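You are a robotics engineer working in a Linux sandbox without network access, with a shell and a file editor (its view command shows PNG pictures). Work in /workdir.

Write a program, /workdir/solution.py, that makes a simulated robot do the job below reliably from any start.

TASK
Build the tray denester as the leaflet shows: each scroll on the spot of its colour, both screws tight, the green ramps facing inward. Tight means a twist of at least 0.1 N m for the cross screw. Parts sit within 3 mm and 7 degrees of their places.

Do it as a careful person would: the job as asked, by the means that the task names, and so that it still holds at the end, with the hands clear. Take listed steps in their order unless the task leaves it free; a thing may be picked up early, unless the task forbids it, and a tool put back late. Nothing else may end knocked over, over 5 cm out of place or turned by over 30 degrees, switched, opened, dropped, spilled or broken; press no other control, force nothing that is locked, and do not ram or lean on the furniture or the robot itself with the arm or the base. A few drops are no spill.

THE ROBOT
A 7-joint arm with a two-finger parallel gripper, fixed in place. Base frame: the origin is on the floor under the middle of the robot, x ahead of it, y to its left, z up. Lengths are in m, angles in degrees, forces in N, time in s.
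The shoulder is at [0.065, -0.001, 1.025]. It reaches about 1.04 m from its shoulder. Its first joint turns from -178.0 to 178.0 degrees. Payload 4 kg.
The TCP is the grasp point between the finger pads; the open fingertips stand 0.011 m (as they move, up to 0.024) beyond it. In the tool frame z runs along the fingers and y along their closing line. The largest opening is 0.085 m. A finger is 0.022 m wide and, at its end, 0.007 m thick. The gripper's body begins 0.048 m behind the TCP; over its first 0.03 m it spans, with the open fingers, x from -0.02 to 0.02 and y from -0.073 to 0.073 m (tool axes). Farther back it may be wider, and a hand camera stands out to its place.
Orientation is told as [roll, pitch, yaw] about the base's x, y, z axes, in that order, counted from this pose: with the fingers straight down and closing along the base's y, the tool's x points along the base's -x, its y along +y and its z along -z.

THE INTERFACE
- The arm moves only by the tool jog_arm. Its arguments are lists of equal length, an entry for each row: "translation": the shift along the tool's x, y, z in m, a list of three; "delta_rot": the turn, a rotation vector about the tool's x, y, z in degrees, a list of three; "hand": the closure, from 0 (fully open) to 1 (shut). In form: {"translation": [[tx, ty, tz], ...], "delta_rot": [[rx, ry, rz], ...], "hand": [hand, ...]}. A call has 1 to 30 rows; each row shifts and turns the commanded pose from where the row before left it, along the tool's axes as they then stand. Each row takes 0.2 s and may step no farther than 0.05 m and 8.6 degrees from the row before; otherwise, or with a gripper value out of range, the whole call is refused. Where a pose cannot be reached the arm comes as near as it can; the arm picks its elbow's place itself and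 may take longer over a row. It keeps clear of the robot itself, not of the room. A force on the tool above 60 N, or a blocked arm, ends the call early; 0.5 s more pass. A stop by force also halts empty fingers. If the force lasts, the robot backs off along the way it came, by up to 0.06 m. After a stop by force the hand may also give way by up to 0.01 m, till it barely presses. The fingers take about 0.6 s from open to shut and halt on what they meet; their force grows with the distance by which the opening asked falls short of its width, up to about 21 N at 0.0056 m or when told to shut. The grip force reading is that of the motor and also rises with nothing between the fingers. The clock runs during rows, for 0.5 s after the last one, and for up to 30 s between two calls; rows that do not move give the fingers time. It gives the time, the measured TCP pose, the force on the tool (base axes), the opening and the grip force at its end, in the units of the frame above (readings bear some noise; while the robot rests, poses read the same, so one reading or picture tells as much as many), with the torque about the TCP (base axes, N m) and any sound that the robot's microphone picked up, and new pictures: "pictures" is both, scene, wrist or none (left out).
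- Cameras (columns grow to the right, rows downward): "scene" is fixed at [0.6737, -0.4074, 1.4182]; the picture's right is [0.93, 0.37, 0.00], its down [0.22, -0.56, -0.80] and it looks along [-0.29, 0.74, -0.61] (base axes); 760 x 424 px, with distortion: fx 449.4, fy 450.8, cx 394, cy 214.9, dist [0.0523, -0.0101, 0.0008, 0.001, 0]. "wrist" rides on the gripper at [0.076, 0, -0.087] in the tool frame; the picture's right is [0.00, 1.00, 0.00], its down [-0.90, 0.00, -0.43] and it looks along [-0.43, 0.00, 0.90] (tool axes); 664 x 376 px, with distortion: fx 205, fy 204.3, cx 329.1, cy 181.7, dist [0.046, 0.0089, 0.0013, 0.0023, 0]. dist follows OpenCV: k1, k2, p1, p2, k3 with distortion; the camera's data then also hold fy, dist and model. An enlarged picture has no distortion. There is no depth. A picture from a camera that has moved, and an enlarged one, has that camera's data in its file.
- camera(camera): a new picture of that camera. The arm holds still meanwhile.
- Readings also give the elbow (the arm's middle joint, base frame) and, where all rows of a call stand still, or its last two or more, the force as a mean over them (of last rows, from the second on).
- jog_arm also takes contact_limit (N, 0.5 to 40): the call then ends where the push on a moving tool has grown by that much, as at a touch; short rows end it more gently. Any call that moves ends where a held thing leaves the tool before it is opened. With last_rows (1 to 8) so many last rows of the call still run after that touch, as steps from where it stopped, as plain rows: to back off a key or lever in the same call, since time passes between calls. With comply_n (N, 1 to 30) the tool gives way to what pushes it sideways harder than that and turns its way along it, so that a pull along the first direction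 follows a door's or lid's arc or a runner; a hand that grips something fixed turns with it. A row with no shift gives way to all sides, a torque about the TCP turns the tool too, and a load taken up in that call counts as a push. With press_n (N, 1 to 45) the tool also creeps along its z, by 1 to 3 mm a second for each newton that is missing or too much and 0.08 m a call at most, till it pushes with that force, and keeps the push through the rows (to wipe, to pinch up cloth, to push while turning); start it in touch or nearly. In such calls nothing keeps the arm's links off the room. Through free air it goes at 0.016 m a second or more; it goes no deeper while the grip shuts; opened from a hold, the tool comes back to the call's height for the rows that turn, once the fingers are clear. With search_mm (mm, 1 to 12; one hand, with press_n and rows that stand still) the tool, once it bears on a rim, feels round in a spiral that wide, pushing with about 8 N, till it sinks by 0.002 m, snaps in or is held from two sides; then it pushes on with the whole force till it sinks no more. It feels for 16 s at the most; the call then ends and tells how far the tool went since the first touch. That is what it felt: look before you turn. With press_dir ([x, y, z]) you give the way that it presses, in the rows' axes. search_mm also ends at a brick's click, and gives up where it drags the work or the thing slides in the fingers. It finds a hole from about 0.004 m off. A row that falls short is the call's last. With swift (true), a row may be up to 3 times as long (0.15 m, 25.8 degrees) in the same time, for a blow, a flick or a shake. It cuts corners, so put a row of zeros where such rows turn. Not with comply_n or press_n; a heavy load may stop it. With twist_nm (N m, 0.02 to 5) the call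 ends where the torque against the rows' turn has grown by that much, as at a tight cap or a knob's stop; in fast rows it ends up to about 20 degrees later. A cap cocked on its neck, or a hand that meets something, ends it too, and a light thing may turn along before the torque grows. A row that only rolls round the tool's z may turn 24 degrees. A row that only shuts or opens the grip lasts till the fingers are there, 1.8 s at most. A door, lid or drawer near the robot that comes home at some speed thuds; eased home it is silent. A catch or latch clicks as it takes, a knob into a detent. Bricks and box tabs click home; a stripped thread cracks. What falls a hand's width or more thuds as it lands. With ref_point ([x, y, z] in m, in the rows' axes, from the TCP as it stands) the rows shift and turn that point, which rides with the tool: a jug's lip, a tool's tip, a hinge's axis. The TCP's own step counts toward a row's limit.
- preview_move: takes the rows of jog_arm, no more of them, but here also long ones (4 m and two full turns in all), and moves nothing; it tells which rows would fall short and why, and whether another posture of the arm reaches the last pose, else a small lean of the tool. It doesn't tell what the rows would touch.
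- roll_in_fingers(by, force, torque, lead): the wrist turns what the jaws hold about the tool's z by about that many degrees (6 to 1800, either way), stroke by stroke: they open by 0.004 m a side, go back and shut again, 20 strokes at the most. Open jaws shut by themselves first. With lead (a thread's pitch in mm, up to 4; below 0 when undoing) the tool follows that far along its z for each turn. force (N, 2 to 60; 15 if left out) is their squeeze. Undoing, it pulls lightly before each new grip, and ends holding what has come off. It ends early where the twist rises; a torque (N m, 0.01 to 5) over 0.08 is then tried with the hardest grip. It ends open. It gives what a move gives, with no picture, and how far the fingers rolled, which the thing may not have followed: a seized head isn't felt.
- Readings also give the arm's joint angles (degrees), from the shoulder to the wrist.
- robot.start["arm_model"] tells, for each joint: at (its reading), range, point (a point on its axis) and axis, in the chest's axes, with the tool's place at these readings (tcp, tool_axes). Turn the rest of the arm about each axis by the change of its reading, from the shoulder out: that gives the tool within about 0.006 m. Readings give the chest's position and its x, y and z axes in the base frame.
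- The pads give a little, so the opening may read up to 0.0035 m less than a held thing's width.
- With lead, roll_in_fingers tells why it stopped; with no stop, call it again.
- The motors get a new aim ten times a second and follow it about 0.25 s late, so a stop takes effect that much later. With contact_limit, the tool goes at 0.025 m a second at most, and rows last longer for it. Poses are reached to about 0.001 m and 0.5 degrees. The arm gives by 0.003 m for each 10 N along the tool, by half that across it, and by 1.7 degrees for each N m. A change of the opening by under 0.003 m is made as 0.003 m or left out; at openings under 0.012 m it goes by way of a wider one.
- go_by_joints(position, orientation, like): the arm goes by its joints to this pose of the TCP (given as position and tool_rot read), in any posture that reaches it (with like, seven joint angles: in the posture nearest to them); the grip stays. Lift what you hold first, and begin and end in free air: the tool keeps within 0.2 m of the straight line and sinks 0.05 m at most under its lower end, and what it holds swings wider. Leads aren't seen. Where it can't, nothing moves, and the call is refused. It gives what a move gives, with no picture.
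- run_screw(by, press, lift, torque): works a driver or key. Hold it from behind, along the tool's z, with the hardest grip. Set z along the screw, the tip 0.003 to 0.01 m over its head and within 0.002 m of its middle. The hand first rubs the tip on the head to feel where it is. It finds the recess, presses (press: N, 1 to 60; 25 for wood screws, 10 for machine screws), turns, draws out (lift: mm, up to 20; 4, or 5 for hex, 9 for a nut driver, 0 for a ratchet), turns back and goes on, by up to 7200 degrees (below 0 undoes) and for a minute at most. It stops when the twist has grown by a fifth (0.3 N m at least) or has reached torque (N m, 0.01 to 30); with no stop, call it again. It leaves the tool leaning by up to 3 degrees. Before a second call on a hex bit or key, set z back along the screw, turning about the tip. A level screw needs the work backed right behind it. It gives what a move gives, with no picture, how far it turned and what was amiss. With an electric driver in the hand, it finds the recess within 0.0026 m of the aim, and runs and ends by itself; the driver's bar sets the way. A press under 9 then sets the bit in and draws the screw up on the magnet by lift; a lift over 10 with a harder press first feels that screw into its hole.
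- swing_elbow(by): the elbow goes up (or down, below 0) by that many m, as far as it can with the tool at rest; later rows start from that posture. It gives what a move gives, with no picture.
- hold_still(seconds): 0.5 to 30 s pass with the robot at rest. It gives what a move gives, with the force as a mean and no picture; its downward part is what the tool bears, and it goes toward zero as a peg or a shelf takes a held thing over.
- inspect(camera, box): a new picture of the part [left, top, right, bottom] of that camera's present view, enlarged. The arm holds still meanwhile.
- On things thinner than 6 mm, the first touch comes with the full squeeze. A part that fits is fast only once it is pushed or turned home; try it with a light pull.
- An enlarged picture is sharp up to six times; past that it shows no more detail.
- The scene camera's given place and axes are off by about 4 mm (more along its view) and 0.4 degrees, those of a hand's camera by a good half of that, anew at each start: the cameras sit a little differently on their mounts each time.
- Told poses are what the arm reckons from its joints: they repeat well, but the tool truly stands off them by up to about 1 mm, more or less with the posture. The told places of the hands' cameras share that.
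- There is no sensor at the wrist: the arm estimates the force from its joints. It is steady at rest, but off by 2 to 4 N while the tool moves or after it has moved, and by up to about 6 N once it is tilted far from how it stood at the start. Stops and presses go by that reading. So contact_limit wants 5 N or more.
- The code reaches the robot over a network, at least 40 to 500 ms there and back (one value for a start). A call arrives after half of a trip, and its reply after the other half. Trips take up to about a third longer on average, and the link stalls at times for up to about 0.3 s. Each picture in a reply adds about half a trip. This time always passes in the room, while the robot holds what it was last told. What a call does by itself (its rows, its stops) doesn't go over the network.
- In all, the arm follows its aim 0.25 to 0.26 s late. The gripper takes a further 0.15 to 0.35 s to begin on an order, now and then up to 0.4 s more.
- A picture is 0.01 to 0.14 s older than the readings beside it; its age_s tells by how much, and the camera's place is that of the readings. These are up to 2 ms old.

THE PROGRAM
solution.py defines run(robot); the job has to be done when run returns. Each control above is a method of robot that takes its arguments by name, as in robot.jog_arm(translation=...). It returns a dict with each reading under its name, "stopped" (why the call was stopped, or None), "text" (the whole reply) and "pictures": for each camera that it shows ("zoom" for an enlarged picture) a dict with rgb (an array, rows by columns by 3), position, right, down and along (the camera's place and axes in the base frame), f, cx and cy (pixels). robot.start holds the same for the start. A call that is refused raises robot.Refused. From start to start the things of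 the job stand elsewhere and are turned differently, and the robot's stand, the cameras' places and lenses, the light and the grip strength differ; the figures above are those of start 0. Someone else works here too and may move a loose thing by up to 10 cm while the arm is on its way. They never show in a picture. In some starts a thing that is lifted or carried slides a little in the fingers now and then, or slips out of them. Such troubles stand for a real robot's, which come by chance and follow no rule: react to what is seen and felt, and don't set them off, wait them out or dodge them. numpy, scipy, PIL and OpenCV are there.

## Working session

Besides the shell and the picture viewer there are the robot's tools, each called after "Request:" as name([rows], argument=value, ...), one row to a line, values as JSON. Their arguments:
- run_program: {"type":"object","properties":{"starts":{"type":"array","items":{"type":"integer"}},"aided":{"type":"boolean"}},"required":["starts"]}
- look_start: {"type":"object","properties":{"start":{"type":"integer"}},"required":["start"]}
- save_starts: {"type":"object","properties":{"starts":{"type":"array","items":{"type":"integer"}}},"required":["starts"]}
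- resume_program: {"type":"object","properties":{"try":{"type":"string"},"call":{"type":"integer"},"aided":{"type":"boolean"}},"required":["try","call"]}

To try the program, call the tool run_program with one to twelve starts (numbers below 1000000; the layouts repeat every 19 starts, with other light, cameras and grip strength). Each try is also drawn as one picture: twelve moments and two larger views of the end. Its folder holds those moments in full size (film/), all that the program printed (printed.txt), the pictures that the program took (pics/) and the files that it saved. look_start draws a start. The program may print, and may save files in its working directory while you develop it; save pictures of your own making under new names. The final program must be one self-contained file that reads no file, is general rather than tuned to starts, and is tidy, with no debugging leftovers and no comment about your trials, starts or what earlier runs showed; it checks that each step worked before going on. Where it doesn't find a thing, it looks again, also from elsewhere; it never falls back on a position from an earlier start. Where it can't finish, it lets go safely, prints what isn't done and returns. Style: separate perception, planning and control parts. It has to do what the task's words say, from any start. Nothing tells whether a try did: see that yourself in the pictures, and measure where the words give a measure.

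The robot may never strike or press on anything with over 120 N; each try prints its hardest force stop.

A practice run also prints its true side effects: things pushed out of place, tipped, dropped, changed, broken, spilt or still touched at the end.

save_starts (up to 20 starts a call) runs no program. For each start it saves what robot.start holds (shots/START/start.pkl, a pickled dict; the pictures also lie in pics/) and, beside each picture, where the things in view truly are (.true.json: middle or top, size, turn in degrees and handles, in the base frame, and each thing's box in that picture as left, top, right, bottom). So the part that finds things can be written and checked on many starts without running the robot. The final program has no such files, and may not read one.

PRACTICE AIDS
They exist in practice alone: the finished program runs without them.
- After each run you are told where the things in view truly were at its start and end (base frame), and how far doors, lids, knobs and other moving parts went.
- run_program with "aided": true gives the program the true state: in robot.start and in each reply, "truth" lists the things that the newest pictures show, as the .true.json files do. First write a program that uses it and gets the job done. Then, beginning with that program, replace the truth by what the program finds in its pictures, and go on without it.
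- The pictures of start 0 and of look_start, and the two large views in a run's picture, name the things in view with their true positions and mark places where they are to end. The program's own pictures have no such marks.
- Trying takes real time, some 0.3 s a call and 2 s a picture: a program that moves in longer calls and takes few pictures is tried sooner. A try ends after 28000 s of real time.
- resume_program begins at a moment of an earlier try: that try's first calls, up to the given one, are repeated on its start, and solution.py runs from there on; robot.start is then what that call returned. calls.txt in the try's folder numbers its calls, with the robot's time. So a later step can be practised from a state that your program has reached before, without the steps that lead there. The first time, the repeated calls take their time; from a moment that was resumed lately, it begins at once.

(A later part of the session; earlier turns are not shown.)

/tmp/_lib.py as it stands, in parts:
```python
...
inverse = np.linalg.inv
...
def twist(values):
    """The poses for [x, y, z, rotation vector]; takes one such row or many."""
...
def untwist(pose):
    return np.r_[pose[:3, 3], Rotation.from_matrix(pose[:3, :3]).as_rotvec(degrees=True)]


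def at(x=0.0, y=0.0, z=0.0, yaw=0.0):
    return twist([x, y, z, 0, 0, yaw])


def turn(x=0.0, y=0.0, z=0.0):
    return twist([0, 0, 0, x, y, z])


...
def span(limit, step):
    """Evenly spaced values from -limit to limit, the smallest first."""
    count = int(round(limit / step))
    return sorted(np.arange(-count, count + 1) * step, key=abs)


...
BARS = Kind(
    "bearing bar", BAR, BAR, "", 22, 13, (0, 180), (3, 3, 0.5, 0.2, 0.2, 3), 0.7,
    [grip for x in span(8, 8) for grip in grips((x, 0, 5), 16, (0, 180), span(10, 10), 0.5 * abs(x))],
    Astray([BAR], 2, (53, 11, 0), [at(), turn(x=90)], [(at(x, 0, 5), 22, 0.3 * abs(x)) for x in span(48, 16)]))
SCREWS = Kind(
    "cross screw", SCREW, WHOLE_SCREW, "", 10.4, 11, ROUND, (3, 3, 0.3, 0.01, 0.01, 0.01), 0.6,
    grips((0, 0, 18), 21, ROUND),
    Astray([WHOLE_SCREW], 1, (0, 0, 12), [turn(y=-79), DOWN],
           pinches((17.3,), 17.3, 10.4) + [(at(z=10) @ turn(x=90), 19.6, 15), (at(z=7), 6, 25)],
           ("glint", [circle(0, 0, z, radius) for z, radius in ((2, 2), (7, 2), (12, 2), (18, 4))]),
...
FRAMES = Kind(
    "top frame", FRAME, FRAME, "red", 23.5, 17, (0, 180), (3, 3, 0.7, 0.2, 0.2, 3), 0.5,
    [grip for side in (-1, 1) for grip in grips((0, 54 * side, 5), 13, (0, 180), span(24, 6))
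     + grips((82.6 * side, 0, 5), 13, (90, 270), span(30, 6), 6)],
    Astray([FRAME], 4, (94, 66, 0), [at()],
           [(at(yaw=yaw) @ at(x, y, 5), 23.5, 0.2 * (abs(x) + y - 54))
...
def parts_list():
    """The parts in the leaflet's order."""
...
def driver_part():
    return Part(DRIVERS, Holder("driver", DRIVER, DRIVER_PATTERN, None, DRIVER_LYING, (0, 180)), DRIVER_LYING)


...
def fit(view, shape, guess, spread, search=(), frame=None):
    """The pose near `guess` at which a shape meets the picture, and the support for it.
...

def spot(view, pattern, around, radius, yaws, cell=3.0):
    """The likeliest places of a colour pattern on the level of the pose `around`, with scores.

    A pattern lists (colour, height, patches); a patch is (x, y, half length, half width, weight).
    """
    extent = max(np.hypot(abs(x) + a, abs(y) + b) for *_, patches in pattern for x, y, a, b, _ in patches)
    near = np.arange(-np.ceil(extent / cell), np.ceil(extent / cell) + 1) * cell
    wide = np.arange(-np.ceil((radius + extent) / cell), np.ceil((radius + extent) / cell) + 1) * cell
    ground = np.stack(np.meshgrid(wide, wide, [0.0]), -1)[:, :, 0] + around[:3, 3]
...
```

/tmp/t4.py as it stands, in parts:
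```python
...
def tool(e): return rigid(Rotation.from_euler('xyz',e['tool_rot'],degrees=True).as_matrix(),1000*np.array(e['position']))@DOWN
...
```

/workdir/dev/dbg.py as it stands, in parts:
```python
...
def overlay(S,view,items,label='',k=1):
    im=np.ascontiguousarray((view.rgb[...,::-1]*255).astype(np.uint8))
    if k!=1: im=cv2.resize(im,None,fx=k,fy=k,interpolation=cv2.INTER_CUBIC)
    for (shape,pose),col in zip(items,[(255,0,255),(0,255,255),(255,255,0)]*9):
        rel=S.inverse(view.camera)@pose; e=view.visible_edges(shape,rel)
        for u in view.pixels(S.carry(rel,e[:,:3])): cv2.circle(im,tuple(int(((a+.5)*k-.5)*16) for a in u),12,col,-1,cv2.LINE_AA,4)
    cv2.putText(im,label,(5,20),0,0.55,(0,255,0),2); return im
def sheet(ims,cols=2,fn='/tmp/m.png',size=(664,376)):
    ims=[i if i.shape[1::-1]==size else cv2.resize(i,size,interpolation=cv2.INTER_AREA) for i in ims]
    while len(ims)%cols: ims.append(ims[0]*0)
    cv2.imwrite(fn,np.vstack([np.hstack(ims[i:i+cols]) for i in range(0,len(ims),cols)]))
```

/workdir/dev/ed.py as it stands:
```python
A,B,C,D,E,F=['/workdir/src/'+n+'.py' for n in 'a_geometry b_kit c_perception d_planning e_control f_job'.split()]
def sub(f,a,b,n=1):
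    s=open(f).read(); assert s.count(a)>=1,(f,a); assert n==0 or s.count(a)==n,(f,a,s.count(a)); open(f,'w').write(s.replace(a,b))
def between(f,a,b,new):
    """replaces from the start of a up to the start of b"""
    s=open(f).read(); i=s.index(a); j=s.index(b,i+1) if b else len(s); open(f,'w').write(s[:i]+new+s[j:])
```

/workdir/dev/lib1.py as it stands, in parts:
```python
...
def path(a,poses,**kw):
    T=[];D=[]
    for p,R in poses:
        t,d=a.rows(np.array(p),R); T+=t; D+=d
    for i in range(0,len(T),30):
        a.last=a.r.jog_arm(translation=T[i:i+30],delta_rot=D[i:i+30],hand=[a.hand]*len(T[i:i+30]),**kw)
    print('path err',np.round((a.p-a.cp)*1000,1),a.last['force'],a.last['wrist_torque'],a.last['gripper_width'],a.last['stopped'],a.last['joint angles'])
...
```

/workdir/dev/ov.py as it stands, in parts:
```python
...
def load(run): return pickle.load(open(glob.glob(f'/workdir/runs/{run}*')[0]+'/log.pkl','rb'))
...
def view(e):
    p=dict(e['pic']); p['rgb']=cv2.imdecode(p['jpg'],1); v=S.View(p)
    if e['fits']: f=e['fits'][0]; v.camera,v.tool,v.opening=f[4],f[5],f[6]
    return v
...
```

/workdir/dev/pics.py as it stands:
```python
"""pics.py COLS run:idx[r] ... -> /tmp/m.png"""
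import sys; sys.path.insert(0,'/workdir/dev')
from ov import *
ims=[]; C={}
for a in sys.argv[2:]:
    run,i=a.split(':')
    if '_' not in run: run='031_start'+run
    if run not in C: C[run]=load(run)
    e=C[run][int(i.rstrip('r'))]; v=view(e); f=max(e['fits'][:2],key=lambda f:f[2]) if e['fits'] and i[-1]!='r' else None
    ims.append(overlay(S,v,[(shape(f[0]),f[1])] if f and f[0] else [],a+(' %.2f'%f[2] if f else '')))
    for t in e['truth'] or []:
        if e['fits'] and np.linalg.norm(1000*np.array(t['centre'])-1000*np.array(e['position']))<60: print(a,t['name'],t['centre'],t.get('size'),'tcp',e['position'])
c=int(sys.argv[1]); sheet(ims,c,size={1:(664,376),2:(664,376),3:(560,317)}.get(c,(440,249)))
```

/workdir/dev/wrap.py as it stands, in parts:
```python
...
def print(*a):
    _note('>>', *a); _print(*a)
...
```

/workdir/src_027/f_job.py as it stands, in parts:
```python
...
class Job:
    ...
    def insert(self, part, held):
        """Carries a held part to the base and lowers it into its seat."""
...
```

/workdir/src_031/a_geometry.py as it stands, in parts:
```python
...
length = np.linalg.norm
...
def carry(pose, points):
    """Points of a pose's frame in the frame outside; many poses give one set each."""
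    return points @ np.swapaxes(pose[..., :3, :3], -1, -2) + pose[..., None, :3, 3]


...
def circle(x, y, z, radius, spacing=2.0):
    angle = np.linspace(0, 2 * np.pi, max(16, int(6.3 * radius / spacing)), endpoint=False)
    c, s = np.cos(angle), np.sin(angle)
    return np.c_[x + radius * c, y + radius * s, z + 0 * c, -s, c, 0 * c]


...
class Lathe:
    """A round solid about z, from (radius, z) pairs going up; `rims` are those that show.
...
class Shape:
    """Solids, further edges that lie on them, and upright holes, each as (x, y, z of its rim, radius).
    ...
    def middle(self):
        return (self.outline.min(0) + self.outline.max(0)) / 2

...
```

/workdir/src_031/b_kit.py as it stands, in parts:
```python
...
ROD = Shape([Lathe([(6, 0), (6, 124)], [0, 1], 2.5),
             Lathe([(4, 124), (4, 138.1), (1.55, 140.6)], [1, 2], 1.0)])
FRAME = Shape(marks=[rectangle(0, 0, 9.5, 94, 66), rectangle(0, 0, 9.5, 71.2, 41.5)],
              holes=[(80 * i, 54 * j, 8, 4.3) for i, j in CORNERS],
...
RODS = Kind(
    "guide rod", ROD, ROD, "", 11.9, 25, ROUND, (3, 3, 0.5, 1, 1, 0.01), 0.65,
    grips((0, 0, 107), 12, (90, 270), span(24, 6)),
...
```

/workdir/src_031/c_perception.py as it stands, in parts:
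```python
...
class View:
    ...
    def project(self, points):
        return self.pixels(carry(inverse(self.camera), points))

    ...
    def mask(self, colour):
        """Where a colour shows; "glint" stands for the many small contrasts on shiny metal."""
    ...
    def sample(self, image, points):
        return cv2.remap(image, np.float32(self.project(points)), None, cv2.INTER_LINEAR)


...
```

```bash
cd /workdir && cat dev/ov.py dev/dbg.py | head -80; grep -h "fit look_at_held" runs/031_start44/log.txt | head -30 | cut -c1-170
```

```text
import sys,glob; sys.path.insert(0,'/workdir/dev')
from dbg import *
S=lib("abc")
def load(run): return pickle.load(open(glob.glob(f'/workdir/runs/{run}*')[0]+'/log.pkl','rb'))
def shape(n): return S.SCROLLS[n.lower()].shape if n in('BLUE','YELLOW') else getattr(S,n)
def view(e):
    p=dict(e['pic']); p['rgb']=cv2.imdecode(p['jpg'],1); v=S.View(p)
    if e['fits']: f=e['fits'][0]; v.camera,v.tool,v.opening=f[4],f[5],f[6]
    return v
if __name__=='__main__':
    L=load(sys.argv[1]); ims=[]
    for i in sys.argv[3:]:
        e=L[int(i.rstrip('r'))]; v=view(e); f=max(e['fits'],key=lambda f:f[2]) if e['fits'] and i[-1]!='r' else None
        ims.append(overlay(S,v,[(shape(f[0]),f[1])] if f else [],i+(' %.2f'%f[2] if f else '')))
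    c=int(sys.argv[2]); sheet(ims,c,size={1:(664,376),2:(664,376),3:(560,317)}.get(c,(440,249)))
import sys,pickle,glob,cv2,numpy as np
def lib(parts='abc'):
    g={}; src=''.join(open(f).read() for f in sorted(glob.glob('/workdir/src/*.py')) if f.split('/')[-1][0] in parts)
    open('/tmp/_lib.py','w').write(src); sys.path.insert(0,'/tmp'); sys.modules.pop('_lib',None); import _lib; return _lib
def overlay(S,view,items,label='',k=1):
    im=np.ascontiguousarray((view.rgb[...,::-1]*255).astype(np.uint8))
    if k!=1: im=cv2.resize(im,None,fx=k,fy=k,interpolation=cv2.INTER_CUBIC)
    for (shape,pose),col in zip(items,[(255,0,255),(0,255,255),(255,255,0)]*9):
        rel=S.inverse(view.camera)@pose; e=view.visible_edges(shape,rel)
        for u in view.pixels(S.carry(rel,e[:,:3])): cv2.circle(im,tuple(int(((a+.5)*k-.5)*16) for a in u),12,col,-1,cv2.LINE_AA,4)
    cv2.putText(im,label,(5,20),0,0.55,(0,255,0),2); return im
def sheet(ims,cols=2,fn='/tmp/m.png',size=(664,376)):
    ims=[i if i.shape[1::-1]==size else cv2.resize(i,size,interpolation=cv2.INTER_AREA) for i in ims]
    while len(ims)%cols: ims.append(ims[0]*0)
    cv2.imwrite(fn,np.vstack([np.hstack(ims[i:i+cols]) for i in range(0,len(ims),cols)]))
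   fit look_at_held None pic 36 sup 0.78 d [-0.5, 0.3, -0.2, 0.0, 0.0, -0.2] at [495.3, 452.1, 797.4]
   fit look_at_held None pic 36 sup 0.78 d [-0.7, 0.2, 0.3, 0.2, 0.8, -0.0] at [495.4, 452.1, 797.0]
   fit look_at_held None pic 40 sup 0.83 d [-0.4, -0.3, -0.1, 0.0, -0.0, -0.0] at [438.6, 508.2, 796.5]
   fit look_at_held None pic 44 sup 0.83 d [0.1, 0.4, 0.0, 0.0, -0.0, -0.0] at [404.6, 361.2, 796.3]
   fit look_at_held None pic 48 sup 0.27 d [-0.5, 0.3, 0.2, 0.0, -0.0, 0.0] at [348.0, 417.1, 796.0]
   fit look_at_held None pic 48 sup 0.89 d [-0.4, 0.4, 16.2, 0.1, -0.3, -0.0] at [347.9, 417.2, 780.0]
   fit look_at_held BAR pic 52 sup 0.96 d [0.1, 0.8, 0.1, 0.0, 0.0, -0.0] at [466.8, 480.5, 832.7]
   fit look_at_held BAR pic 56 sup 0.67 d [0.5, -0.3, 1.8, 0.0, 0.0, -0.1] at [375.5, 389.4, 830.7]
   fit look_at_held BAR pic 56 sup 0.98 d [-0.3, -0.3, 4.6, 0.0, 0.2, -0.1] at [376.0, 388.8, 827.8]
   fit look_at_held WHOLE_SCREW pic 60 sup 0.87 d [-0.2, 0.2, -0.1, -0.0, -0.0, -0.0] at [466.1, 479.6, 829.1]
   fit look_at_held WHOLE_SCREW pic 64 sup 0.88 d [-0.4, -0.2, -0.3, 0.0, -0.0, 0.0] at [376.5, 389.0, 830.0]
   fit look_at_held WHOLE_GUIDE pic 96 sup 0.79 d [0.0, 0.3, 0.1, 0.0, 0.0, -0.3] at [364.5, 491.2, 799.5]
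   fit look_at_held WHOLE_GUIDE pic 96 sup 0.80 d [-1.1, 0.2, 1.5, 0.1, 1.5, -0.2] at [364.7, 491.2, 798.3]
   fit look_at_held WHOLE_GUIDE pic 100 sup 0.16 d [0.2, -0.2, -0.1, -0.0, 0.0, -0.0] at [477.5, 377.2, 799.5]
   fit look_at_held WHOLE_GUIDE pic 100 sup 0.46 d [-1.0, 0.1, 16.4, 0.1, -23.0, -0.2] at [491.1, 364.1, 784.2]
   fit look_at_held WHOLE_GUIDE pic 101 sup 0.40 d [1.3, -0.5, -0.6, -0.0, 0.0, -0.0] at [477.5, 379.1, 800.9]
   fit look_at_held WHOLE_GUIDE pic 101 sup 0.65 d [3.9, 0.1, -5.6, 0.0, 1.2, -0.2] at [476.6, 380.7, 806.8]
   fit look_at_held WHOLE_GUIDE pic 102 sup 0.29 d [0.6, 0.1, -0.0, 0.0, 0.0, -0.4] at [478.6, 379.2, 799.9]
   fit look_at_held WHOLE_GUIDE pic 102 sup 0.50 d [3.2, -0.1, -3.4, -0.1, 2.1, 0.0] at [476.2, 381.3, 804.5]
   fit look_at_held WHOLE_GUIDE pic 103 sup 0.14 d [-0.1, 0.2, -0.1, 0.0, 0.8, 0.1] at [594.7, 165.2, 789.4]
   fit look_at_held WHOLE_GUIDE pic 103 sup 0.45 d [-3.6, -1.1, 9.6, -0.2, 11.6, -0.2] at [588.1, 171.1, 782.8]
   fit look_at_held WHOLE_GUIDE pic 104 sup 0.46 d [0.2, -0.1, 0.1, -0.0, 1.7, 0.1] at [594.1, 166.6, 789.6]
   fit look_at_held WHOLE_GUIDE pic 104 sup 0.55 d [-4.5, 0.9, 6.7, -0.5, 4.9, 0.0] at [595.6, 167.1, 783.3]
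   fit look_at_held WHOLE_GUIDE pic 105 sup 0.56 d [0.1, -0.1, -0.1, -0.0, 0.1, 0.0] at [594.5, 165.2, 788.9]
   fit look_at_held WHOLE_GUIDE pic 105 sup 0.53 d [-1.1, 0.1, 1.6, -0.3, 0.9, -0.1] at [595.0, 165.3, 787.3]
   fit look_at_held WHOLE_GUIDE pic 106 sup 0.48 d [0.0, 0.1, 0.0, -0.0, 0.4, 0.0] at [596.6, 164.2, 789.6]
   fit look_at_held WHOLE_GUIDE pic 106 sup 0.49 d [-1.5, 0.2, 2.1, -0.3, 1.4, -0.1] at [597.1, 164.4, 787.7]
   fit look_at_held WHOLE_GUIDE pic 107 sup 0.50 d [0.0, -0.0, 0.0, -0.0, -0.0, -0.0] at [595.3, 165.7, 789.3]
   fit look_at_held WHOLE_GUIDE pic 107 sup 0.54 d [-1.3, 0.1, 1.9, -0.3, 0.9, -0.1] at [595.8, 165.8, 787.4]
   fit look_at_held WHOLE_GUIDE pic 108 sup 0.54 d [0.0, 0.0, -0.1, -0.0, -0.1, 0.0] at [596.6, 165.5, 789.0]
```

```bash
cd /workdir && grep -h "fit look_at_held" runs/031_start41/log.txt | cut -c1-150; python dev/pics.py 3 41:18 41:34 41:44 41:66 41:76 41:92 >/dev/null 2>&1; grep -n "look_at_held" runs/031_start41/log.txt | awk '{print $6}' | tr '\n' ' '
```

```text
   fit look_at_held None pic 13 sup 0.88 d [-0.2, 0.3, -0.1, 0.0, -0.0, 0.0] at [494.9, 310.6, 797.2]
   fit look_at_held None pic 17 sup 0.83 d [-0.2, 0.4, -0.1, 0.0, -0.0, -0.0] at [437.6, 368.6, 795.6]
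   fit look_at_held None pic 21 sup 0.83 d [-0.2, -0.1, -0.1, 0.0, -0.0, -0.0] at [403.5, 219.6, 796.4]
   fit look_at_held None pic 25 sup 0.85 d [-0.4, -0.5, -0.3, 0.0, -0.0, -0.0] at [346.9, 274.3, 797.6]
   fit look_at_held BAR pic 30 sup 0.94 d [-0.4, 0.3, -0.0, 0.0, -0.0, -0.0] at [465.6, 339.5, 833.0]
   fit look_at_held BAR pic 34 sup 0.93 d [-0.1, -0.2, 0.0, 0.0, 0.0, -0.2] at [375.7, 248.6, 833.1]
   fit look_at_held WHOLE_SCREW pic 38 sup 0.89 d [0.1, 0.7, 0.0, 0.0, -0.0, -0.0] at [466.0, 338.7, 830.7]
   fit look_at_held WHOLE_SCREW pic 42 sup 0.88 d [-0.4, 0.2, -0.2, 0.0, -0.0, -0.0] at [375.2, 247.8, 830.0]
   fit look_at_held WHOLE_GUIDE pic 58 sup 0.78 d [-0.6, 0.3, 0.2, 0.0, 0.0, 0.0] at [363.5, 350.7, 798.1]
   fit look_at_held WHOLE_GUIDE pic 58 sup 0.73 d [-1.2, 0.3, 0.9, 0.3, 0.9, 0.2] at [363.7, 350.8, 797.5]
   fit look_at_held WHOLE_GUIDE pic 59 sup 0.79 d [-0.0, 0.0, -0.0, 0.0, 0.0, -0.1] at [364.0, 350.6, 800.9]
   fit look_at_held WHOLE_GUIDE pic 59 sup 0.81 d [-0.2, 0.1, 0.3, 0.3, 0.5, 0.0] at [364.2, 350.7, 800.7]
   fit look_at_held WHOLE_GUIDE pic 63 sup 0.77 d [-0.7, 1.1, 0.3, 0.0, -0.0, 0.1] at [476.4, 236.9, 798.5]
   fit look_at_held WHOLE_GUIDE pic 63 sup 0.85 d [-1.1, 1.2, 0.7, 0.2, 0.7, 0.1] at [476.6, 236.9, 798.0]
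   fit look_at_held ROD pic 67 sup 0.84 d [-0.1, -0.6, -0.3, 0.0, 0.0, -0.0] at [515.1, 275.4, 809.1]
   fit look_at_held ROD pic 71 sup 0.84 d [-0.0, 0.1, -0.2, 0.0, 0.0, 0.0] at [401.7, 389.0, 809.6]
   fit look_at_held ROD pic 75 sup 0.85 d [-0.3, -0.6, -0.1, -0.0, 0.0, -0.0] at [438.5, 200.0, 809.0]
   fit look_at_held ROD pic 79 sup 0.79 d [-0.2, -0.5, -0.3, 0.0, 0.0, 0.0] at [325.8, 311.8, 809.5]
   fit look_at_held ROD pic 79 sup 0.61 d [3.7, -0.2, -8.3, 1.0, -12.5, 0.1] at [311.5, 299.7, 820.1]
   fit look_at_held FRAME pic 84 sup 0.72 d [0.1, 0.0, -0.1, -0.0, 0.0, -0.1] at [420.6, 294.6, 924.9]
   fit look_at_held FRAME pic 84 sup 0.68 d [-0.0, -0.1, -0.4, -0.2, 0.3, 0.0] at [420.7, 294.7, 925.0]
13 17 21 25 30 34 38 42 58 58 59 59 63 63 67 71 75 79 79 84 84 
```

```bash
cd /workdir && python dev/pics.py 3 41:13r 41:58 41:67 41:84 44:100r 44:137r 47:17r 48:25r 41:30r >/dev/null 2>&1
```

```text
(no output)
```

View /tmp/m.png

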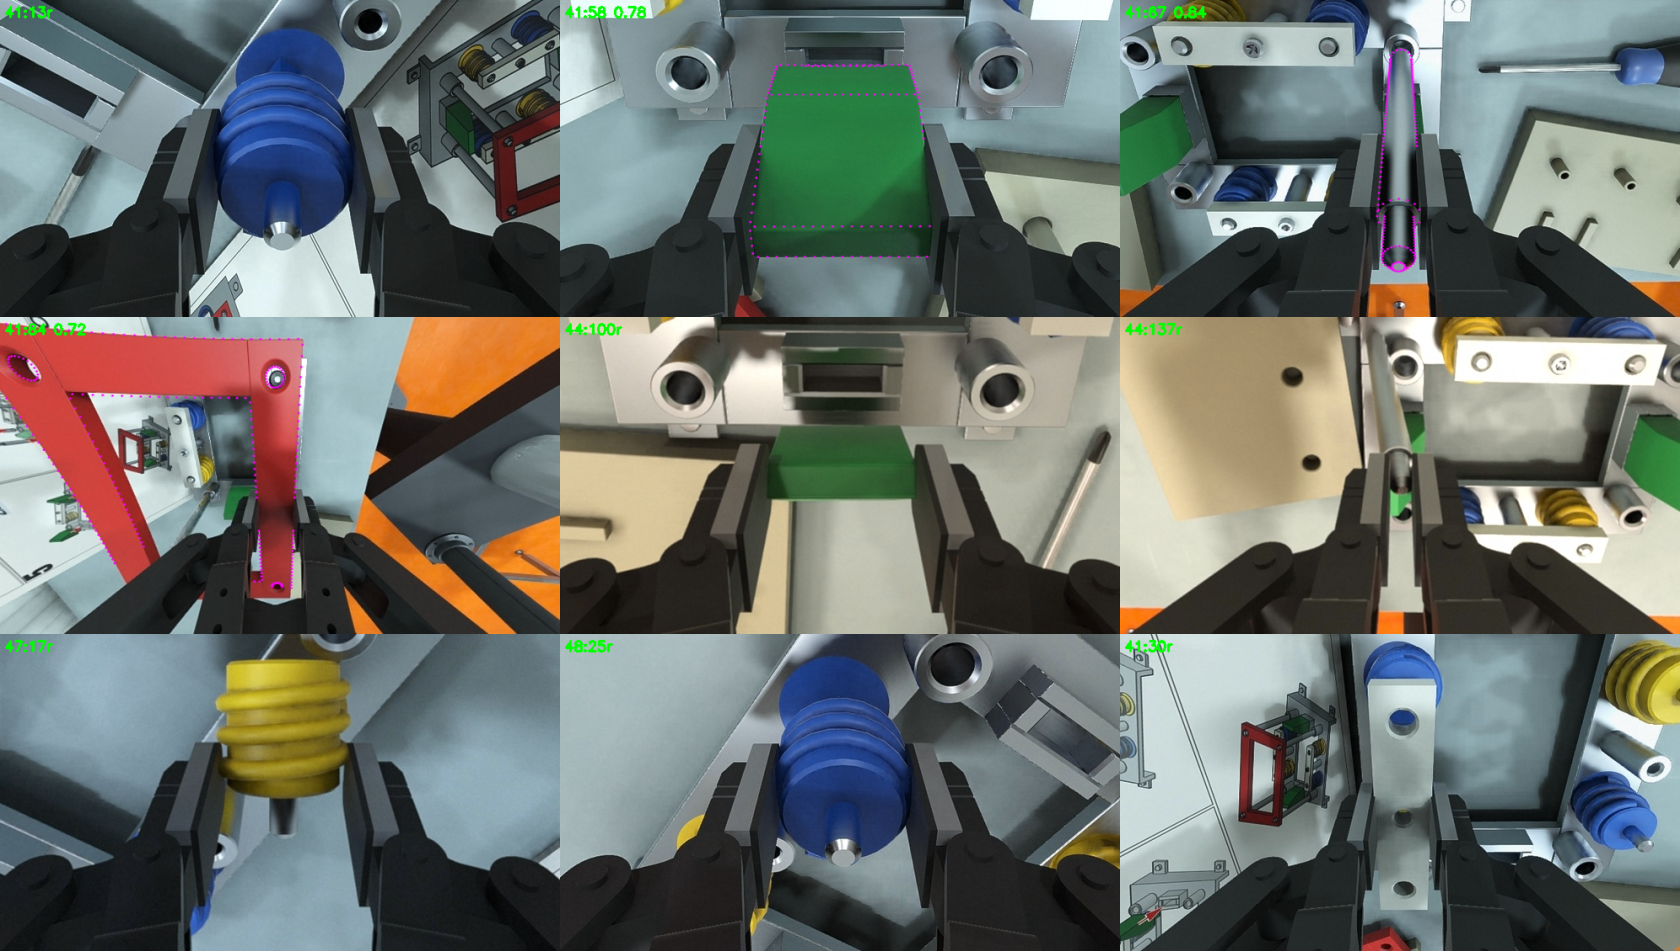

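```bash
cd /workdir && cat > /tmp/e1.py <<'EOF'
import sys; sys.path.insert(0,'/workdir/dev')
from ed import *
sub(C,'''def spot(view, pattern,''','''def fit_held(view, shape, guess, play):
    """The pose of a part that was at `guess` between the pads and may have slid and swung there, and the support for it."""
    pads = view.tool @ at(z=14)
    pose, support = fit(view, shape, guess, play, frame=pads)
    search = span(9, 1.5), [0], span(7.5, 1.5), [0], span(9, 1.5), [0]
    needed = support + 0.12
    for pitch, far in product(span(36, 18), (0, 14, 28)):
        if support < 0.8 and (far == pitch == 0 or support < 0.68):
            slid = pads @ turn(y=pitch) @ at(z=far) @ inverse(pads) @ guess
            other, other_support = fit(view, shape, slid, (3, 0.7, 3, 0.7, 3, 0.7), search, pads)
            if other_support > needed:
                pose, support, needed = other, other_support, other_support
    return pose, support


def spot(view, pattern,''')
EOF
python /tmp/e1.py
cat > dev/held_test.py <<'EOF'
import sys,re,time,glob; sys.path.insert(0,'/workdir/dev')
from ov import *
from _lib import *
import pickle,os
def cases():
    if os.path.exists('/tmp/held_cases.pkl'): return pickle.load(open('/tmp/held_cases.pkl','rb'))
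    out=[]
    for d in sorted(glob.glob('/workdir/runs/031_*')):
        run=d.split('/')[-1]; L=load(run); part=None; seen=set()
        for l in open(d+'/log.txt'):
            if l.startswith('== PART'): part=int(l.split()[2])
            m=re.match(r'\s+fit look_at_held \S+ pic (\d+)',l)
            if m and int(m[1]) not in seen:
                i=int(m[1]); seen.add(i); e=L[i]; n=sum(1 for f in e['fits'] if f[0]==e['fits'][0][0])
                out.append((run[-2:],i,part,dict(pic=e['pic'],fits=e['fits'][:min(n,2)],truth=e['truth'])))
    pickle.dump(out,open('/tmp/held_cases.pkl','wb')); return out
P=parts_list()+[driver_part()]
def dd(v,a,b):
    pads=v.tool@at(z=14); return untwist(inverse(pads)@a@inverse(b)@pads)
if __name__=='__main__':
    mode=sys.argv[1]; rng=np.random.default_rng(0); cs=cases(); k,n=map(int,sys.argv[2].split('/')) if len(sys.argv)>2 else (0,1)
    play=(1.5,0.7,0.7,0.01,0.01,0.7); last=None; cnt=0
    for j,(s,i,p,e) in enumerate(cs):
        cnt=cnt+1 if last==(s,p) else 0; last=(s,p)
        if j%n!=k or cnt>1: continue
        kind=P[p].kind; v=view(e); f=e['fits']; t=time.time()
        if mode=='nominal':
            pose,sup=fit_held(v,kind.whole,f[0][3],play); d=dd(v,pose,f[0][3])
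            if sup<0.7 or abs(d).max()>2: print(s,i,kind.name,'old %.2f'%f[0][2],'new %.2f'%sup,d[[0,2,4]].round(1),'%.0fs'%(time.time()-t),flush=True)
        elif cnt==0 and f[0][2]>0.58:
            sl=np.array([rng.normal()*2,0,rng.uniform(3,9) if rng.random()<.5 else rng.uniform(9,25),0,rng.normal()*(3 if rng.random()<.5 else 18),0])
            if kind in(SCREWS,BARS,FRAMES): sl*=0.3
            pads=v.tool@at(z=14); g=pads@inverse(twist(sl))@inverse(pads)@f[0][1]
            pose,sup=fit_held(v,kind.whole,g,play); d=dd(v,pose,f[0][1]); bad=abs(d).max()>2
            print('BAD' if bad else 'ok ',s,i,kind.name,'true %.2f'%f[0][2],'new %.2f'%sup,'slide',sl[[0,2,4]].round(),'err',d[[0,2,4]].round(1),'%.0fs'%(time.time()-t),flush=True)
EOF
python -c "
import sys; sys.path.insert(0,'dev')
from held_test import *
print(len(cases()))"
export OMP_NUM_THREADS=1 OPENBLAS_NUM_THREADS=1
(python dev/held_test.py nominal > /tmp/h0.txt 2>&1 &) ; python dev/held_test.py slid > /tmp/h1.txt 2>&1; sleep 5; cat /tmp/h0.txt; grep -c ok /tmp/h1.txt; grep -v "^ok" /tmp/h1.txt
```

```text
199
40 72 end guide old 0.72 new 0.69 [-0.6 -0.   0. ] 0s
40 104 guide rod old 0.72 new 0.84 [ 3.2 -2.5 -5.7] 0s
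40 112 guide rod old 0.67 new 0.78 [ 2.  -3.  -1.3] 0s
40 116 top frame old 0.61 new 0.64 [-0.3 -0.   0. ] 1s
44 48 blue scroll old 0.27 new 0.82 [ 0.3 15.6  0.3] 0s
44 56 bearing bar old 0.67 new 0.96 [-0.3  4.7  0.2] 0s
44 100 end guide old 0.16 new 0.73 [  2.3  -5.6 -28.8] 0s
44 101 end guide old 0.40 new 0.69 [ 4.2 -5.3  0.7] 0s
44 137 guide rod old 0.19 new 0.64 [ -0.9   4.7 -26.9] 1s
44 138 guide rod old 0.46 new 0.69 [ 7.9 34.  11.8] 1s
45 80 guide rod old 0.63 new 0.64 [ 0.3 -0.  -0. ] 1s
45 85 top frame old 0.64 new 0.60 [-0.3 -0.9  0. ] 1s
46 17 yellow scroll old 0.81 new 0.65 [-0.9  3.8 -4.9] 2s
46 30 bearing bar old 0.36 new 0.98 [0.4 6.5 0.2] 0s
46 85 top frame old 0.64 new 0.58 [-0.3  0.1  0. ] 1s
47 17 yellow scroll old 0.19 new 0.33 [11.2 11.3 44.5] 2s
47 48 yellow scroll old 0.73 new 0.68 [-0.5 -0.1 -0. ] 2s
48 25 blue scroll old 0.44 new 0.80 [0.1 4.4 0.2] 0s
48 212 end guide old 0.16 new 0.91 [  1.9   1.4 -35.1] 1s
48 213 end guide old 0.20 new 0.59 [8.5 6.1 3.3] 2s
49 91 end guide old 0.63 new 0.64 [-0.2  0.1  0. ] 2s
49 107 guide rod old 0.67 new 0.65 [-0.1 -0.3  0. ] 1s
49 111 top frame old 0.39 new 0.70 [-1.   2.8  0.5] 0s
50 129 top frame old 0.61 new 0.65 [-0.2 -0.   0. ] 1s
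51 83 guide rod old 0.64 new 0.62 [-0.4 -0.1  0. ] 1s
51 88 top frame old 0.67 new 0.64 [-0.1 -0.2 -0. ] 1s
106
BAD 40 51 cross screw true 0.87 new 0.86 slide [-1.  1.  3.] err [ 1.1 -1.1 -2.9] 0s
BAD 40 104 guide rod true 0.72 new 0.72 slide [-1.  4. -1.] err [-0.  -3.5  1.5] 0s
BAD 41 17 yellow scroll true 0.83 new 0.67 slide [ 0.  6. -2.] err [-0.   0.1 -5.3] 2s
BAD 41 38 cross screw true 0.89 new 0.80 slide [-1.  3. -4.] err [ 1.3 -2.5  3.9] 0s
BAD 41 42 cross screw true 0.88 new 0.87 slide [-1.  2.  1.] err [ 1.5 -2.1 -0.6] 0s
BAD 41 75 guide rod true 0.85 new 0.74 slide [ 3. 24. 25.] err [  4.  -26.9 -40.3] 0s
BAD 44 56 bearing bar true 0.67 new 0.96 slide [-0.  5. -0.] err [-0.7  2.8  0.2] 0s
BAD 44 64 cross screw true 0.88 new 0.88 slide [-0.  7. -1.] err [ 2.1 -2.7 -1.8] 0s
BAD 45 21 yellow scroll true 0.86 new 0.55 slide [-0.  3. 55.] err [ -8.1   3.7 -26. ] 2s
BAD 45 74 guide rod true 0.85 new 0.74 slide [ -1.   7. -15.] err [-1.1  3.4  5.7] 0s
BAD 46 64 end guide true 0.88 new 0.76 slide [  1.  15. -20.] err [ 0.4  4.  10.8] 0s
BAD 46 76 guide rod true 0.86 new 0.69 slide [ 1. 19. -3.] err [ -3.  -19.1   3.2] 0s
BAD 46 80 guide rod true 0.73 new 0.72 slide [-3. 15. 26.] err [ 2.2 -4.5 -4.5] 1s
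BAD 46 85 top frame true 0.64 new 0.67 slide [-0.  6. -0.] err [0.4 2.4 0.1] 1s
BAD 47 68 cross screw true 0.88 new 0.86 slide [-1.  2.  1.] err [ 1.5 -2.2 -0.6] 0s
BAD 47 72 cross screw true 0.87 new 0.86 slide [ 1.  6. -5.] err [ 2.4 -3.  -1.9] 0s
BAD 47 103 guide rod true 0.83 new 0.69 slide [-3. 25. 21.] err [ 4.6 -6.7 -5.5] 0s
BAD 47 108 guide rod true 0.72 new 0.76 slide [ 0. 15. -1.] err [ 2.9 -4.  -2.9] 0s
BAD 48 42 cross screw true 0.91 new 0.91 slide [0. 2. 7.] err [ 1.5 -1.9 -2.1] 0s
BAD 49 60 cross screw true 0.84 new 0.82 slide [-0.  6. -1.] err [-1.3  2.2 -1.1] 0s
BAD 49 95 guide rod true 0.83 new 0.72 slide [ -4.  24. -24.] err [  3.5 -30.1  -1. ] 0s
BAD 49 99 guide rod true 0.85 new 0.72 slide [ 3. 13. -2.] err [ 0.4 -2.   0.5] 0s
BAD 50 21 yellow scroll true 0.86 new 0.67 slide [-1. 14. -2.] err [-0.6  0.6 -5.4] 2s
BAD 50 51 cross screw true 0.96 new 0.97 slide [-1.  7.  1.] err [ 1.2 -1.7 -3.7] 0s
BAD 50 121 guide rod true 0.75 new 0.75 slide [-2. 17. -1.] err [ 2.1 -3.9 -3.8] 0s
BAD 51 42 cross screw true 0.90 new 0.91 slide [1. 5. 0.] err [ 2.2 -2.9 -2.1] 0s
BAD 51 72 guide rod true 0.85 new 0.81 slide [-1. 17.  0.] err [ 1.6 -2.1 -1.3] 0s
BAD 51 76 guide rod true 0.88 new 0.86 slide [ -0.   5. -10.] err [-2.2  2.8  1.8] 0s
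BAD 51 83 guide rod true 0.64 new 0.72 slide [1. 9. 2.] err [ 2.  -2.6 -1.8] 0s
```

```bash
cd /workdir && cat > /tmp/t1.py <<'EOF'
import sys; sys.path.insert(0,'/workdir/dev')
from held_test import *
want=[tuple(a.split(':')) for a in sys.argv[1:]]; ims=[]
for s,i,p,e in cases():
    if (s,str(i)) in want:
        kind=P[p].kind; v=view(e); f=e['fits']
        pose,sup=fit_held(v,kind.whole,f[0][3],(1.5,0.7,0.7,0.01,0.01,0.7))
        ims.append(overlay(S,v,[(kind.whole,pose)],f'{s}:{i} {sup:.2f}'))
        m=carry(pose,kind.whole.middle[None])[0]
        T=sorted(e['truth'],key=lambda t:length(1000*np.array(t['centre'])-m))[0]
        print(s,i,dd(v,pose,f[0][3])[[0,2,4]].round(1),'mid-truth (tool axes)',(v.tool[:3,:3].T@(m-1000*np.array(T['centre']))).round(1),T['name'],T['size'],'w',round(v.opening,1), 'guess-truth',(v.tool[:3,:3].T@(carry(f[0][3],kind.whole.middle[None])[0]-1000*np.array(T['centre']))).round(1))
sheet(ims,3,size=(560,317))
EOF
python /tmp/t1.py 44:100 44:137 47:17 48:212 40:104 46:17
```

```text
40 104 [ 3.2 -2.5 -5.7] mid-truth (tool axes) [ 2.6 -0.1 -3.1] guide rod [0.012, 0.012, 0.141] w 11.6 guess-truth [-0.2 -0.3  0.2]
44 100 [  2.3  -5.6 -28.8] mid-truth (tool axes) [ 15.    0.4 -26.5] end guide [0.024, 0.04, 0.066] w 40.0 guess-truth [ 18.8   0.3 -22.3]
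44 137 [ -0.9   4.7 -26.9] mid-truth (tool axes) [-20.7   9.  -35.9] guide rod [0.012, 0.012, 0.141] w 8.4 guess-truth [ -4.1   8.8 -37.2]
46 17 [-0.9  3.8 -4.9] mid-truth (tool axes) [-0.5  0.5  1.1] yellow scroll [0.036, 0.036, 0.048] w 35.1 guess-truth [-0.   1.2 -2.7]
47 17 [11.2 11.3 44.5] mid-truth (tool axes) [-0.2  0.8 -1.1] yellow scroll [0.036, 0.036, 0.048] w 35.3 guess-truth [ -7.3   0.6 -14. ]
48 212 [  1.9   1.4 -35.1] mid-truth (tool axes) [-1.5  0.6  0.4] end guide [0.024, 0.04, 0.066] w 40.0 guess-truth [2.  0.5 4. ]
```

View /tmp/m.png

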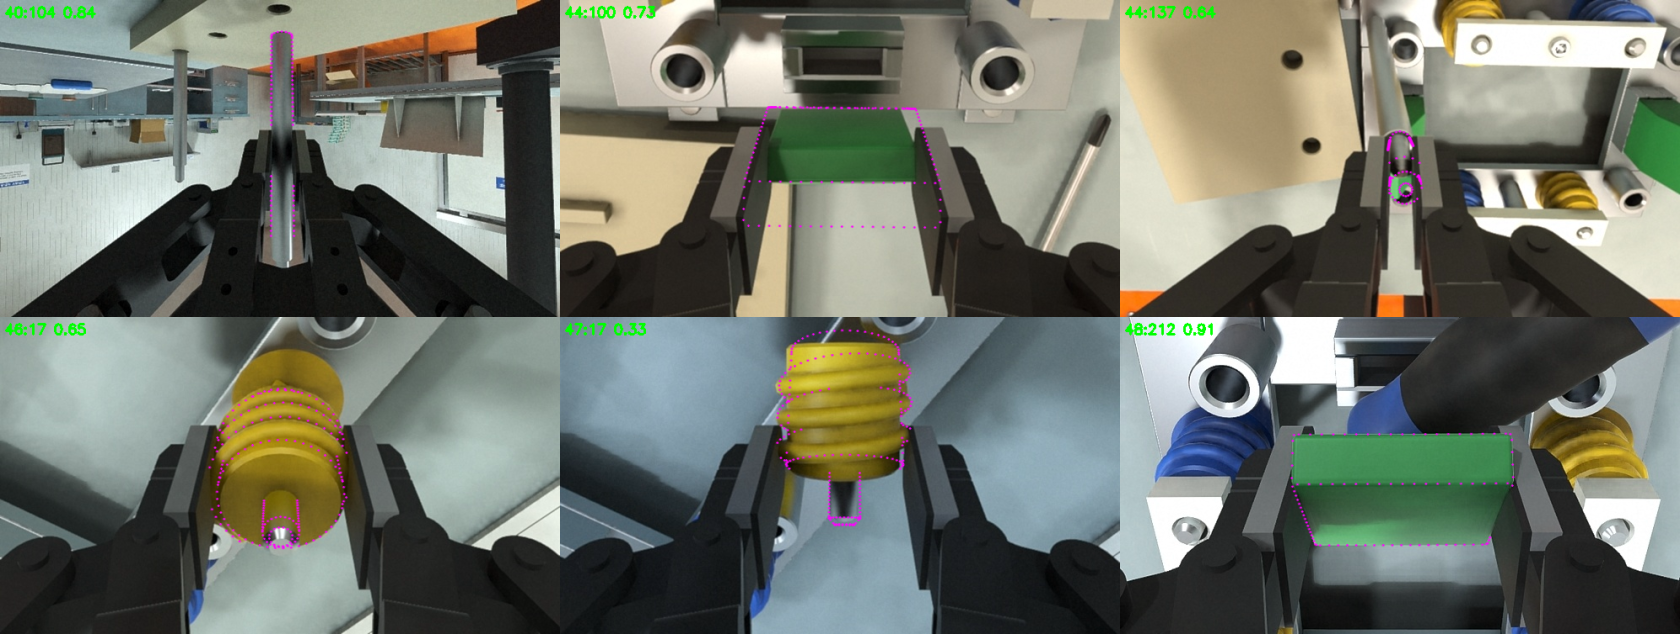

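```bash
cd /workdir && cat > /tmp/e1.py <<'EOF'
import sys; sys.path.insert(0,'/workdir/dev')
from ed import *
between(C,'def fit_held(','def spot(view, pattern,','''def fit_held(view, kind, guess, play):
    """The pose of a part that was at `guess` between the pads and may have slid down there, and the support for it."""
    def weighed(pose, support):
        if kind.colour:
            inside = carry(pose, np.vstack(kind.astray.tint[1])[:, :3])[None]
            seen = view.inside(view.project(inside))
            support *= min(1.0, 0.15 + view.sample(view.mask(kind.colour), inside)[seen].sum() / max(seen.sum(), 1))
        return pose, support

    pads = view.tool @ at(z=14)
    pose, support = weighed(*fit(view, kind.whole, guess, play, frame=pads))
    if support < 0.85:
        pads = pads @ turn(y=np.degrees(np.arctan2(-pads[2, 0], -pads[2, 2])))
        search, needed = (span(3, 1.5), [0], span(6, 1.5), [0], span(9, 1.5), [0]), support + 0.12
        for pitch, far in product((0, -18, 18), (3, 15, 27)):
            slid = pads @ turn(y=pitch) @ at(z=far) @ inverse(pads) @ guess
            other, other_support = weighed(*fit(view, kind.whole, slid, (1, 0.7, 2, 0.7, 3, 0.7), search, pads))
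            if other_support > needed + 0.003 * abs(pitch):
                pose, support, needed = other, other_support, other_support
    return pose, support


''')
sub(B,'''FRAME = Shape(marks''','''WHOLE_ROD = Shape([Lathe([(6, 0), (6, 124)], [0], 5), Lathe([(4, 124), (4, 138.1), (1.55, 140.6)], [1, 2], 0.8)],
                  [circle(0, 0, 124, 6, 0.8)])
FRAME = Shape(marks''')
sub(B,'"guide rod", ROD, ROD,','"guide rod", ROD, WHOLE_ROD,')
EOF
python /tmp/e1.py; sed -i 's/fit_held(v,kind.whole,/fit_held(v,kind,/' dev/held_test.py /tmp/t1.py
sed -i 's/sl=np.array(\[rng.normal()\*2,0/sl=np.array([rng.normal()*1,0/; s/else 18),0/else 10),0/; s/elif cnt==0 and f\[0\]\[2\]>0.58:/elif cnt==0 and f[0][2]>0.58 and kind is not SCREWS:/' dev/held_test.py
sed -i 's/pads=v.tool@at(z=14); g=/pads=v.tool@at(z=14); pads=pads@turn(y=np.degrees(np.arctan2(-pads[2,0],-pads[2,2]))); g=/' dev/held_test.py
export OMP_NUM_THREADS=1 OPENBLAS_NUM_THREADS=1
(python dev/held_test.py nominal > /tmp/h0.txt 2>&1 &) ; python dev/held_test.py slid > /tmp/h1.txt 2>&1; sleep 25; cat /tmp/h0.txt; grep -c ok /tmp/h1.txt; grep -v "^ok" /tmp/h1.txt
```

```text
40 72 end guide old 0.72 new 0.69 [-0.6 -0.   0. ] 1s
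40 116 top frame old 0.61 new 0.59 [-0.3 -0.   0. ] 1s
41 75 guide rod old 0.85 new 0.86 [-2.5  2.3  1.5] 1s
41 84 top frame old 0.72 new 0.68 [ 0.2 -0.1  0. ] 1s
44 48 blue scroll old 0.27 new 0.85 [-0.6 16.5 -0.1] 1s
44 56 bearing bar old 0.67 new 0.97 [-0.5  5.1 -0.2] 1s
44 100 end guide old 0.16 new 0.43 [ -8.4  28.6 -18.7] 1s
44 101 end guide old 0.40 new 0.86 [ -7.9   7.6 -12.5] 1s
44 137 guide rod old 0.19 new 0.58 [  1.3   0.1 -26.6] 1s
44 138 guide rod old 0.46 new 0.49 [-2.2 10.6 -5.2] 1s
45 62 end guide old 0.79 new 0.68 [-0.7 -0.2  0. ] 1s
45 80 guide rod old 0.63 new 0.62 [ 0.6 -0.3  0. ] 1s
45 85 top frame old 0.64 new 0.54 [-0.3 -0.9  0. ] 1s
46 17 yellow scroll old 0.81 new 0.77 [-0.5  3.3  0.5] 1s
46 30 bearing bar old 0.36 new 0.98 [0.5 6.4 0.3] 1s
46 80 guide rod old 0.73 new 0.66 [ 0.2 -0.2  0. ] 1s
46 85 top frame old 0.64 new 0.51 [-0.3  0.1  0. ] 1s
47 17 yellow scroll old 0.19 new 0.27 [-1.9 20.6 -0.3] 1s
47 48 yellow scroll old 0.73 new 0.68 [-0.5 -0.1 -0. ] 1s
47 108 guide rod old 0.72 new 0.64 [ 0.  -0.4  0. ] 1s
48 25 blue scroll old 0.44 new 0.81 [-0.2  4.9  0.4] 1s
48 212 end guide old 0.16 new 0.46 [  1.5   6.1 -28.7] 1s
48 213 end guide old 0.20 new 0.51 [ 4.3  4.1 27.7] 1s
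49 91 end guide old 0.63 new 0.64 [-0.2  0.1  0. ] 1s
49 107 guide rod old 0.67 new 0.59 [ 0.  -0.4  0. ] 1s
49 111 top frame old 0.39 new 0.66 [-1.   2.8  0.5] 1s
50 121 guide rod old 0.75 new 0.69 [-0.4 -0.2  0. ] 0s
50 129 top frame old 0.61 new 0.61 [-0.2 -0.   0. ] 1s
51 83 guide rod old 0.64 new 0.70 [-1.4  1.4  1.1] 1s
51 88 top frame old 0.67 new 0.58 [-0.1 -0.2 -0. ] 1s
95
BAD 40 80 guide rod true 0.83 new 0.87 slide [-1.  7.  2.] err [-1.9  2.2  1.2] 1s
BAD 40 104 guide rod true 0.72 new 0.81 slide [0. 8. 2.] err [ 0.5  3.6 -2.3] 0s
BAD 44 56 bearing bar true 0.67 new 0.97 slide [-0.  7.  0.] err [-0.9  3.3 -0.1] 1s
BAD 44 133 guide rod true 0.80 new 0.83 slide [  0.  24. -15.] err [-3.3  3.8  1.8] 1s
BAD 45 66 guide rod true 0.75 new 0.72 slide [-0.  3. 31.] err [-1.7 -0.1 -2.7] 1s
BAD 45 70 guide rod true 0.79 new 0.84 slide [-2.  7. -5.] err [-1.9  2.5  1.7] 1s
BAD 45 74 guide rod true 0.85 new 0.82 slide [  1.  22. -10.] err [-1.3  2.   1.9] 1s
BAD 45 80 guide rod true 0.63 new 0.68 slide [-1. 17. -4.] err [ 4.2 -4.8 -2.2] 1s
BAD 46 68 guide rod true 0.82 new 0.75 slide [ 0. 17. 14.] err [ 1.9 -2.8 -2.2] 1s
BAD 46 80 guide rod true 0.73 new 0.71 slide [ -1.  20. -10.] err [-1.7  2.   1.2] 1s
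BAD 46 85 top frame true 0.64 new 0.58 slide [-0.  2.  2.] err [0.3 2.1 0.1] 1s
BAD 47 52 yellow scroll true 0.82 new 0.63 slide [ 0. 16. -2.] err [-4.3  4.   0.7] 1s
BAD 47 99 guide rod true 0.83 new 0.75 slide [-2. 15. 15.] err [ 1.5 -2.3 -1.7] 1s
BAD 49 95 guide rod true 0.83 new 0.83 slide [-0.  7. -4.] err [-1.9  2.1  1.3] 1s
BAD 49 107 guide rod true 0.67 new 0.66 slide [ 1. 17.  3.] err [-2.4  2.7  1.4] 1s
BAD 50 113 guide rod true 0.84 new 0.87 slide [-0. 18. -3.] err [-2.   2.2  1.1] 1s
BAD 50 117 guide rod true 0.84 new 0.81 slide [ 1. 19.  1.] err [-2.1  2.5  1.3] 1s
BAD 50 125 guide rod true 0.81 new 0.79 slide [-1.  3. -2.] err [-2.   2.3  1.2] 1s
BAD 51 68 guide rod true 0.85 new 0.84 slide [-0.  8.  3.] err [-1.7  2.2  1.5] 1s
BAD 51 83 guide rod true 0.64 new 0.68 slide [ 0.  6. -1.] err [ 2.1 -1.7 -0. ] 1s
```

```bash
cd /workdir && cat > /tmp/e1.py <<'EOF'
import sys; sys.path.insert(0,'/workdir/dev')
from ed import *
sub(C,"(span(3, 1.5), [0], span(6, 1.5), [0], span(9, 1.5), [0]), support + 0.12","(span(1, 1), [0], span(6, 1), [0], span(9, 1), [0]), support + 0.12")
sub(C,"slid, (1, 0.7, 2, 0.7, 3, 0.7), search, pads))","slid, (0.3, 0.7, 2, 0.7, 3, 0.7), search, pads))")
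EOF
python /tmp/e1.py; export OMP_NUM_THREADS=1 OPENBLAS_NUM_THREADS=1
(python dev/held_test.py nominal > /tmp/h0.txt 2>&1 &) ; python dev/held_test.py slid > /tmp/h1.txt 2>&1; sleep 25; grep -v "frame\|0\.  *\]" /tmp/h0.txt; grep -c ok /tmp/h1.txt; grep -v "^ok" /tmp/h1.txt
```

```text
44 48 blue scroll old 0.27 new 0.85 [-0.7 16.8 -0.1] 1s
44 56 bearing bar old 0.67 new 0.97 [-0.6  5.3 -0.3] 1s
44 100 end guide old 0.16 new 0.60 [-11.   27.4 -26.9] 1s
44 101 end guide old 0.40 new 0.88 [ -7.6   7.3 -12.8] 1s
44 137 guide rod old 0.19 new 0.53 [ -2.2   5.9 -26.4] 0s
44 138 guide rod old 0.46 new 0.49 [-6.4 16.1 -4.7] 0s
46 17 yellow scroll old 0.81 new 0.77 [-0.7  3.5  0.5] 1s
46 30 bearing bar old 0.36 new 0.97 [ 0.2  6.8 -0.1] 1s
47 17 yellow scroll old 0.19 new 0.30 [-0.3 14.1 -1.1] 1s
48 25 blue scroll old 0.44 new 0.81 [0.5 3.8 0.1] 1s
48 212 end guide old 0.16 new 0.45 [ -0.5   9.1 -29.6] 1s
48 213 end guide old 0.20 new 0.41 [-0.4 18.   8.3] 1s
51 83 guide rod old 0.64 new 0.69 [ 0.1 -0.1  0.5] 0s
96
BAD 40 104 guide rod true 0.72 new 0.82 slide [0. 8. 2.] err [ 1.6  2.2 -4. ] 0s
BAD 40 112 guide rod true 0.67 new 0.73 slide [ 0.  8. -4.] err [ 0.5 -1.9 -2.7] 0s
BAD 42 21 yellow scroll true 0.83 new 0.69 slide [-2. 11.  4.] err [ 1.8 -3.3 -2.3] 1s
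BAD 44 56 bearing bar true 0.67 new 0.96 slide [-0.  7.  0.] err [-0.4  2.2  0.6] 1s
BAD 44 133 guide rod true 0.80 new 0.74 slide [  0.  24. -15.] err [-2.8  0.2 -4.2] 0s
BAD 45 74 guide rod true 0.85 new 0.79 slide [  1.  22. -10.] err [-4.2  5.1  3.1] 0s
BAD 46 68 guide rod true 0.82 new 0.77 slide [ 0. 17. 14.] err [ 1.5 -2.7 -2.4] 0s
BAD 46 72 guide rod true 0.87 new 0.86 slide [-0. 18. -9.] err [-2.5  2.9  1.4] 0s
BAD 46 80 guide rod true 0.73 new 0.69 slide [ -1.  20. -10.] err [-2.8  3.2  1.6] 0s
BAD 46 85 top frame true 0.64 new 0.58 slide [-0.  2.  2.] err [0.3 2.  0.1] 1s
BAD 47 13 blue scroll true 0.87 new 0.72 slide [ 1. 25. -6.] err [-4.5  4.1  0.4] 1s
BAD 47 95 guide rod true 0.81 new 0.85 slide [ 0. 19. -3.] err [-1.7  2.2  1.4] 0s
BAD 47 99 guide rod true 0.83 new 0.72 slide [-2. 15. 15.] err [ 2.5 -3.8 -3. ] 0s
BAD 49 27 blue scroll true 0.83 new 0.68 slide [ 1. 20. -9.] err [-4.2  3.9  0.6] 1s
BAD 49 95 guide rod true 0.83 new 0.83 slide [-0.  7. -4.] err [-1.7  2.   1.2] 0s
BAD 49 99 guide rod true 0.85 new 0.85 slide [ 1. 21. -1.] err [-2.4  2.6  1.2] 0s
BAD 49 103 guide rod true 0.84 new 0.80 slide [-0.  7.  6.] err [-0.7  1.9  2.8] 0s
BAD 50 113 guide rod true 0.84 new 0.87 slide [-0. 18. -3.] err [-2.1  2.3  1.2] 0s
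BAD 50 121 guide rod true 0.75 new 0.67 slide [-1.  8. 14.] err [ 3.3 -5.2 -4.3] 0s
```

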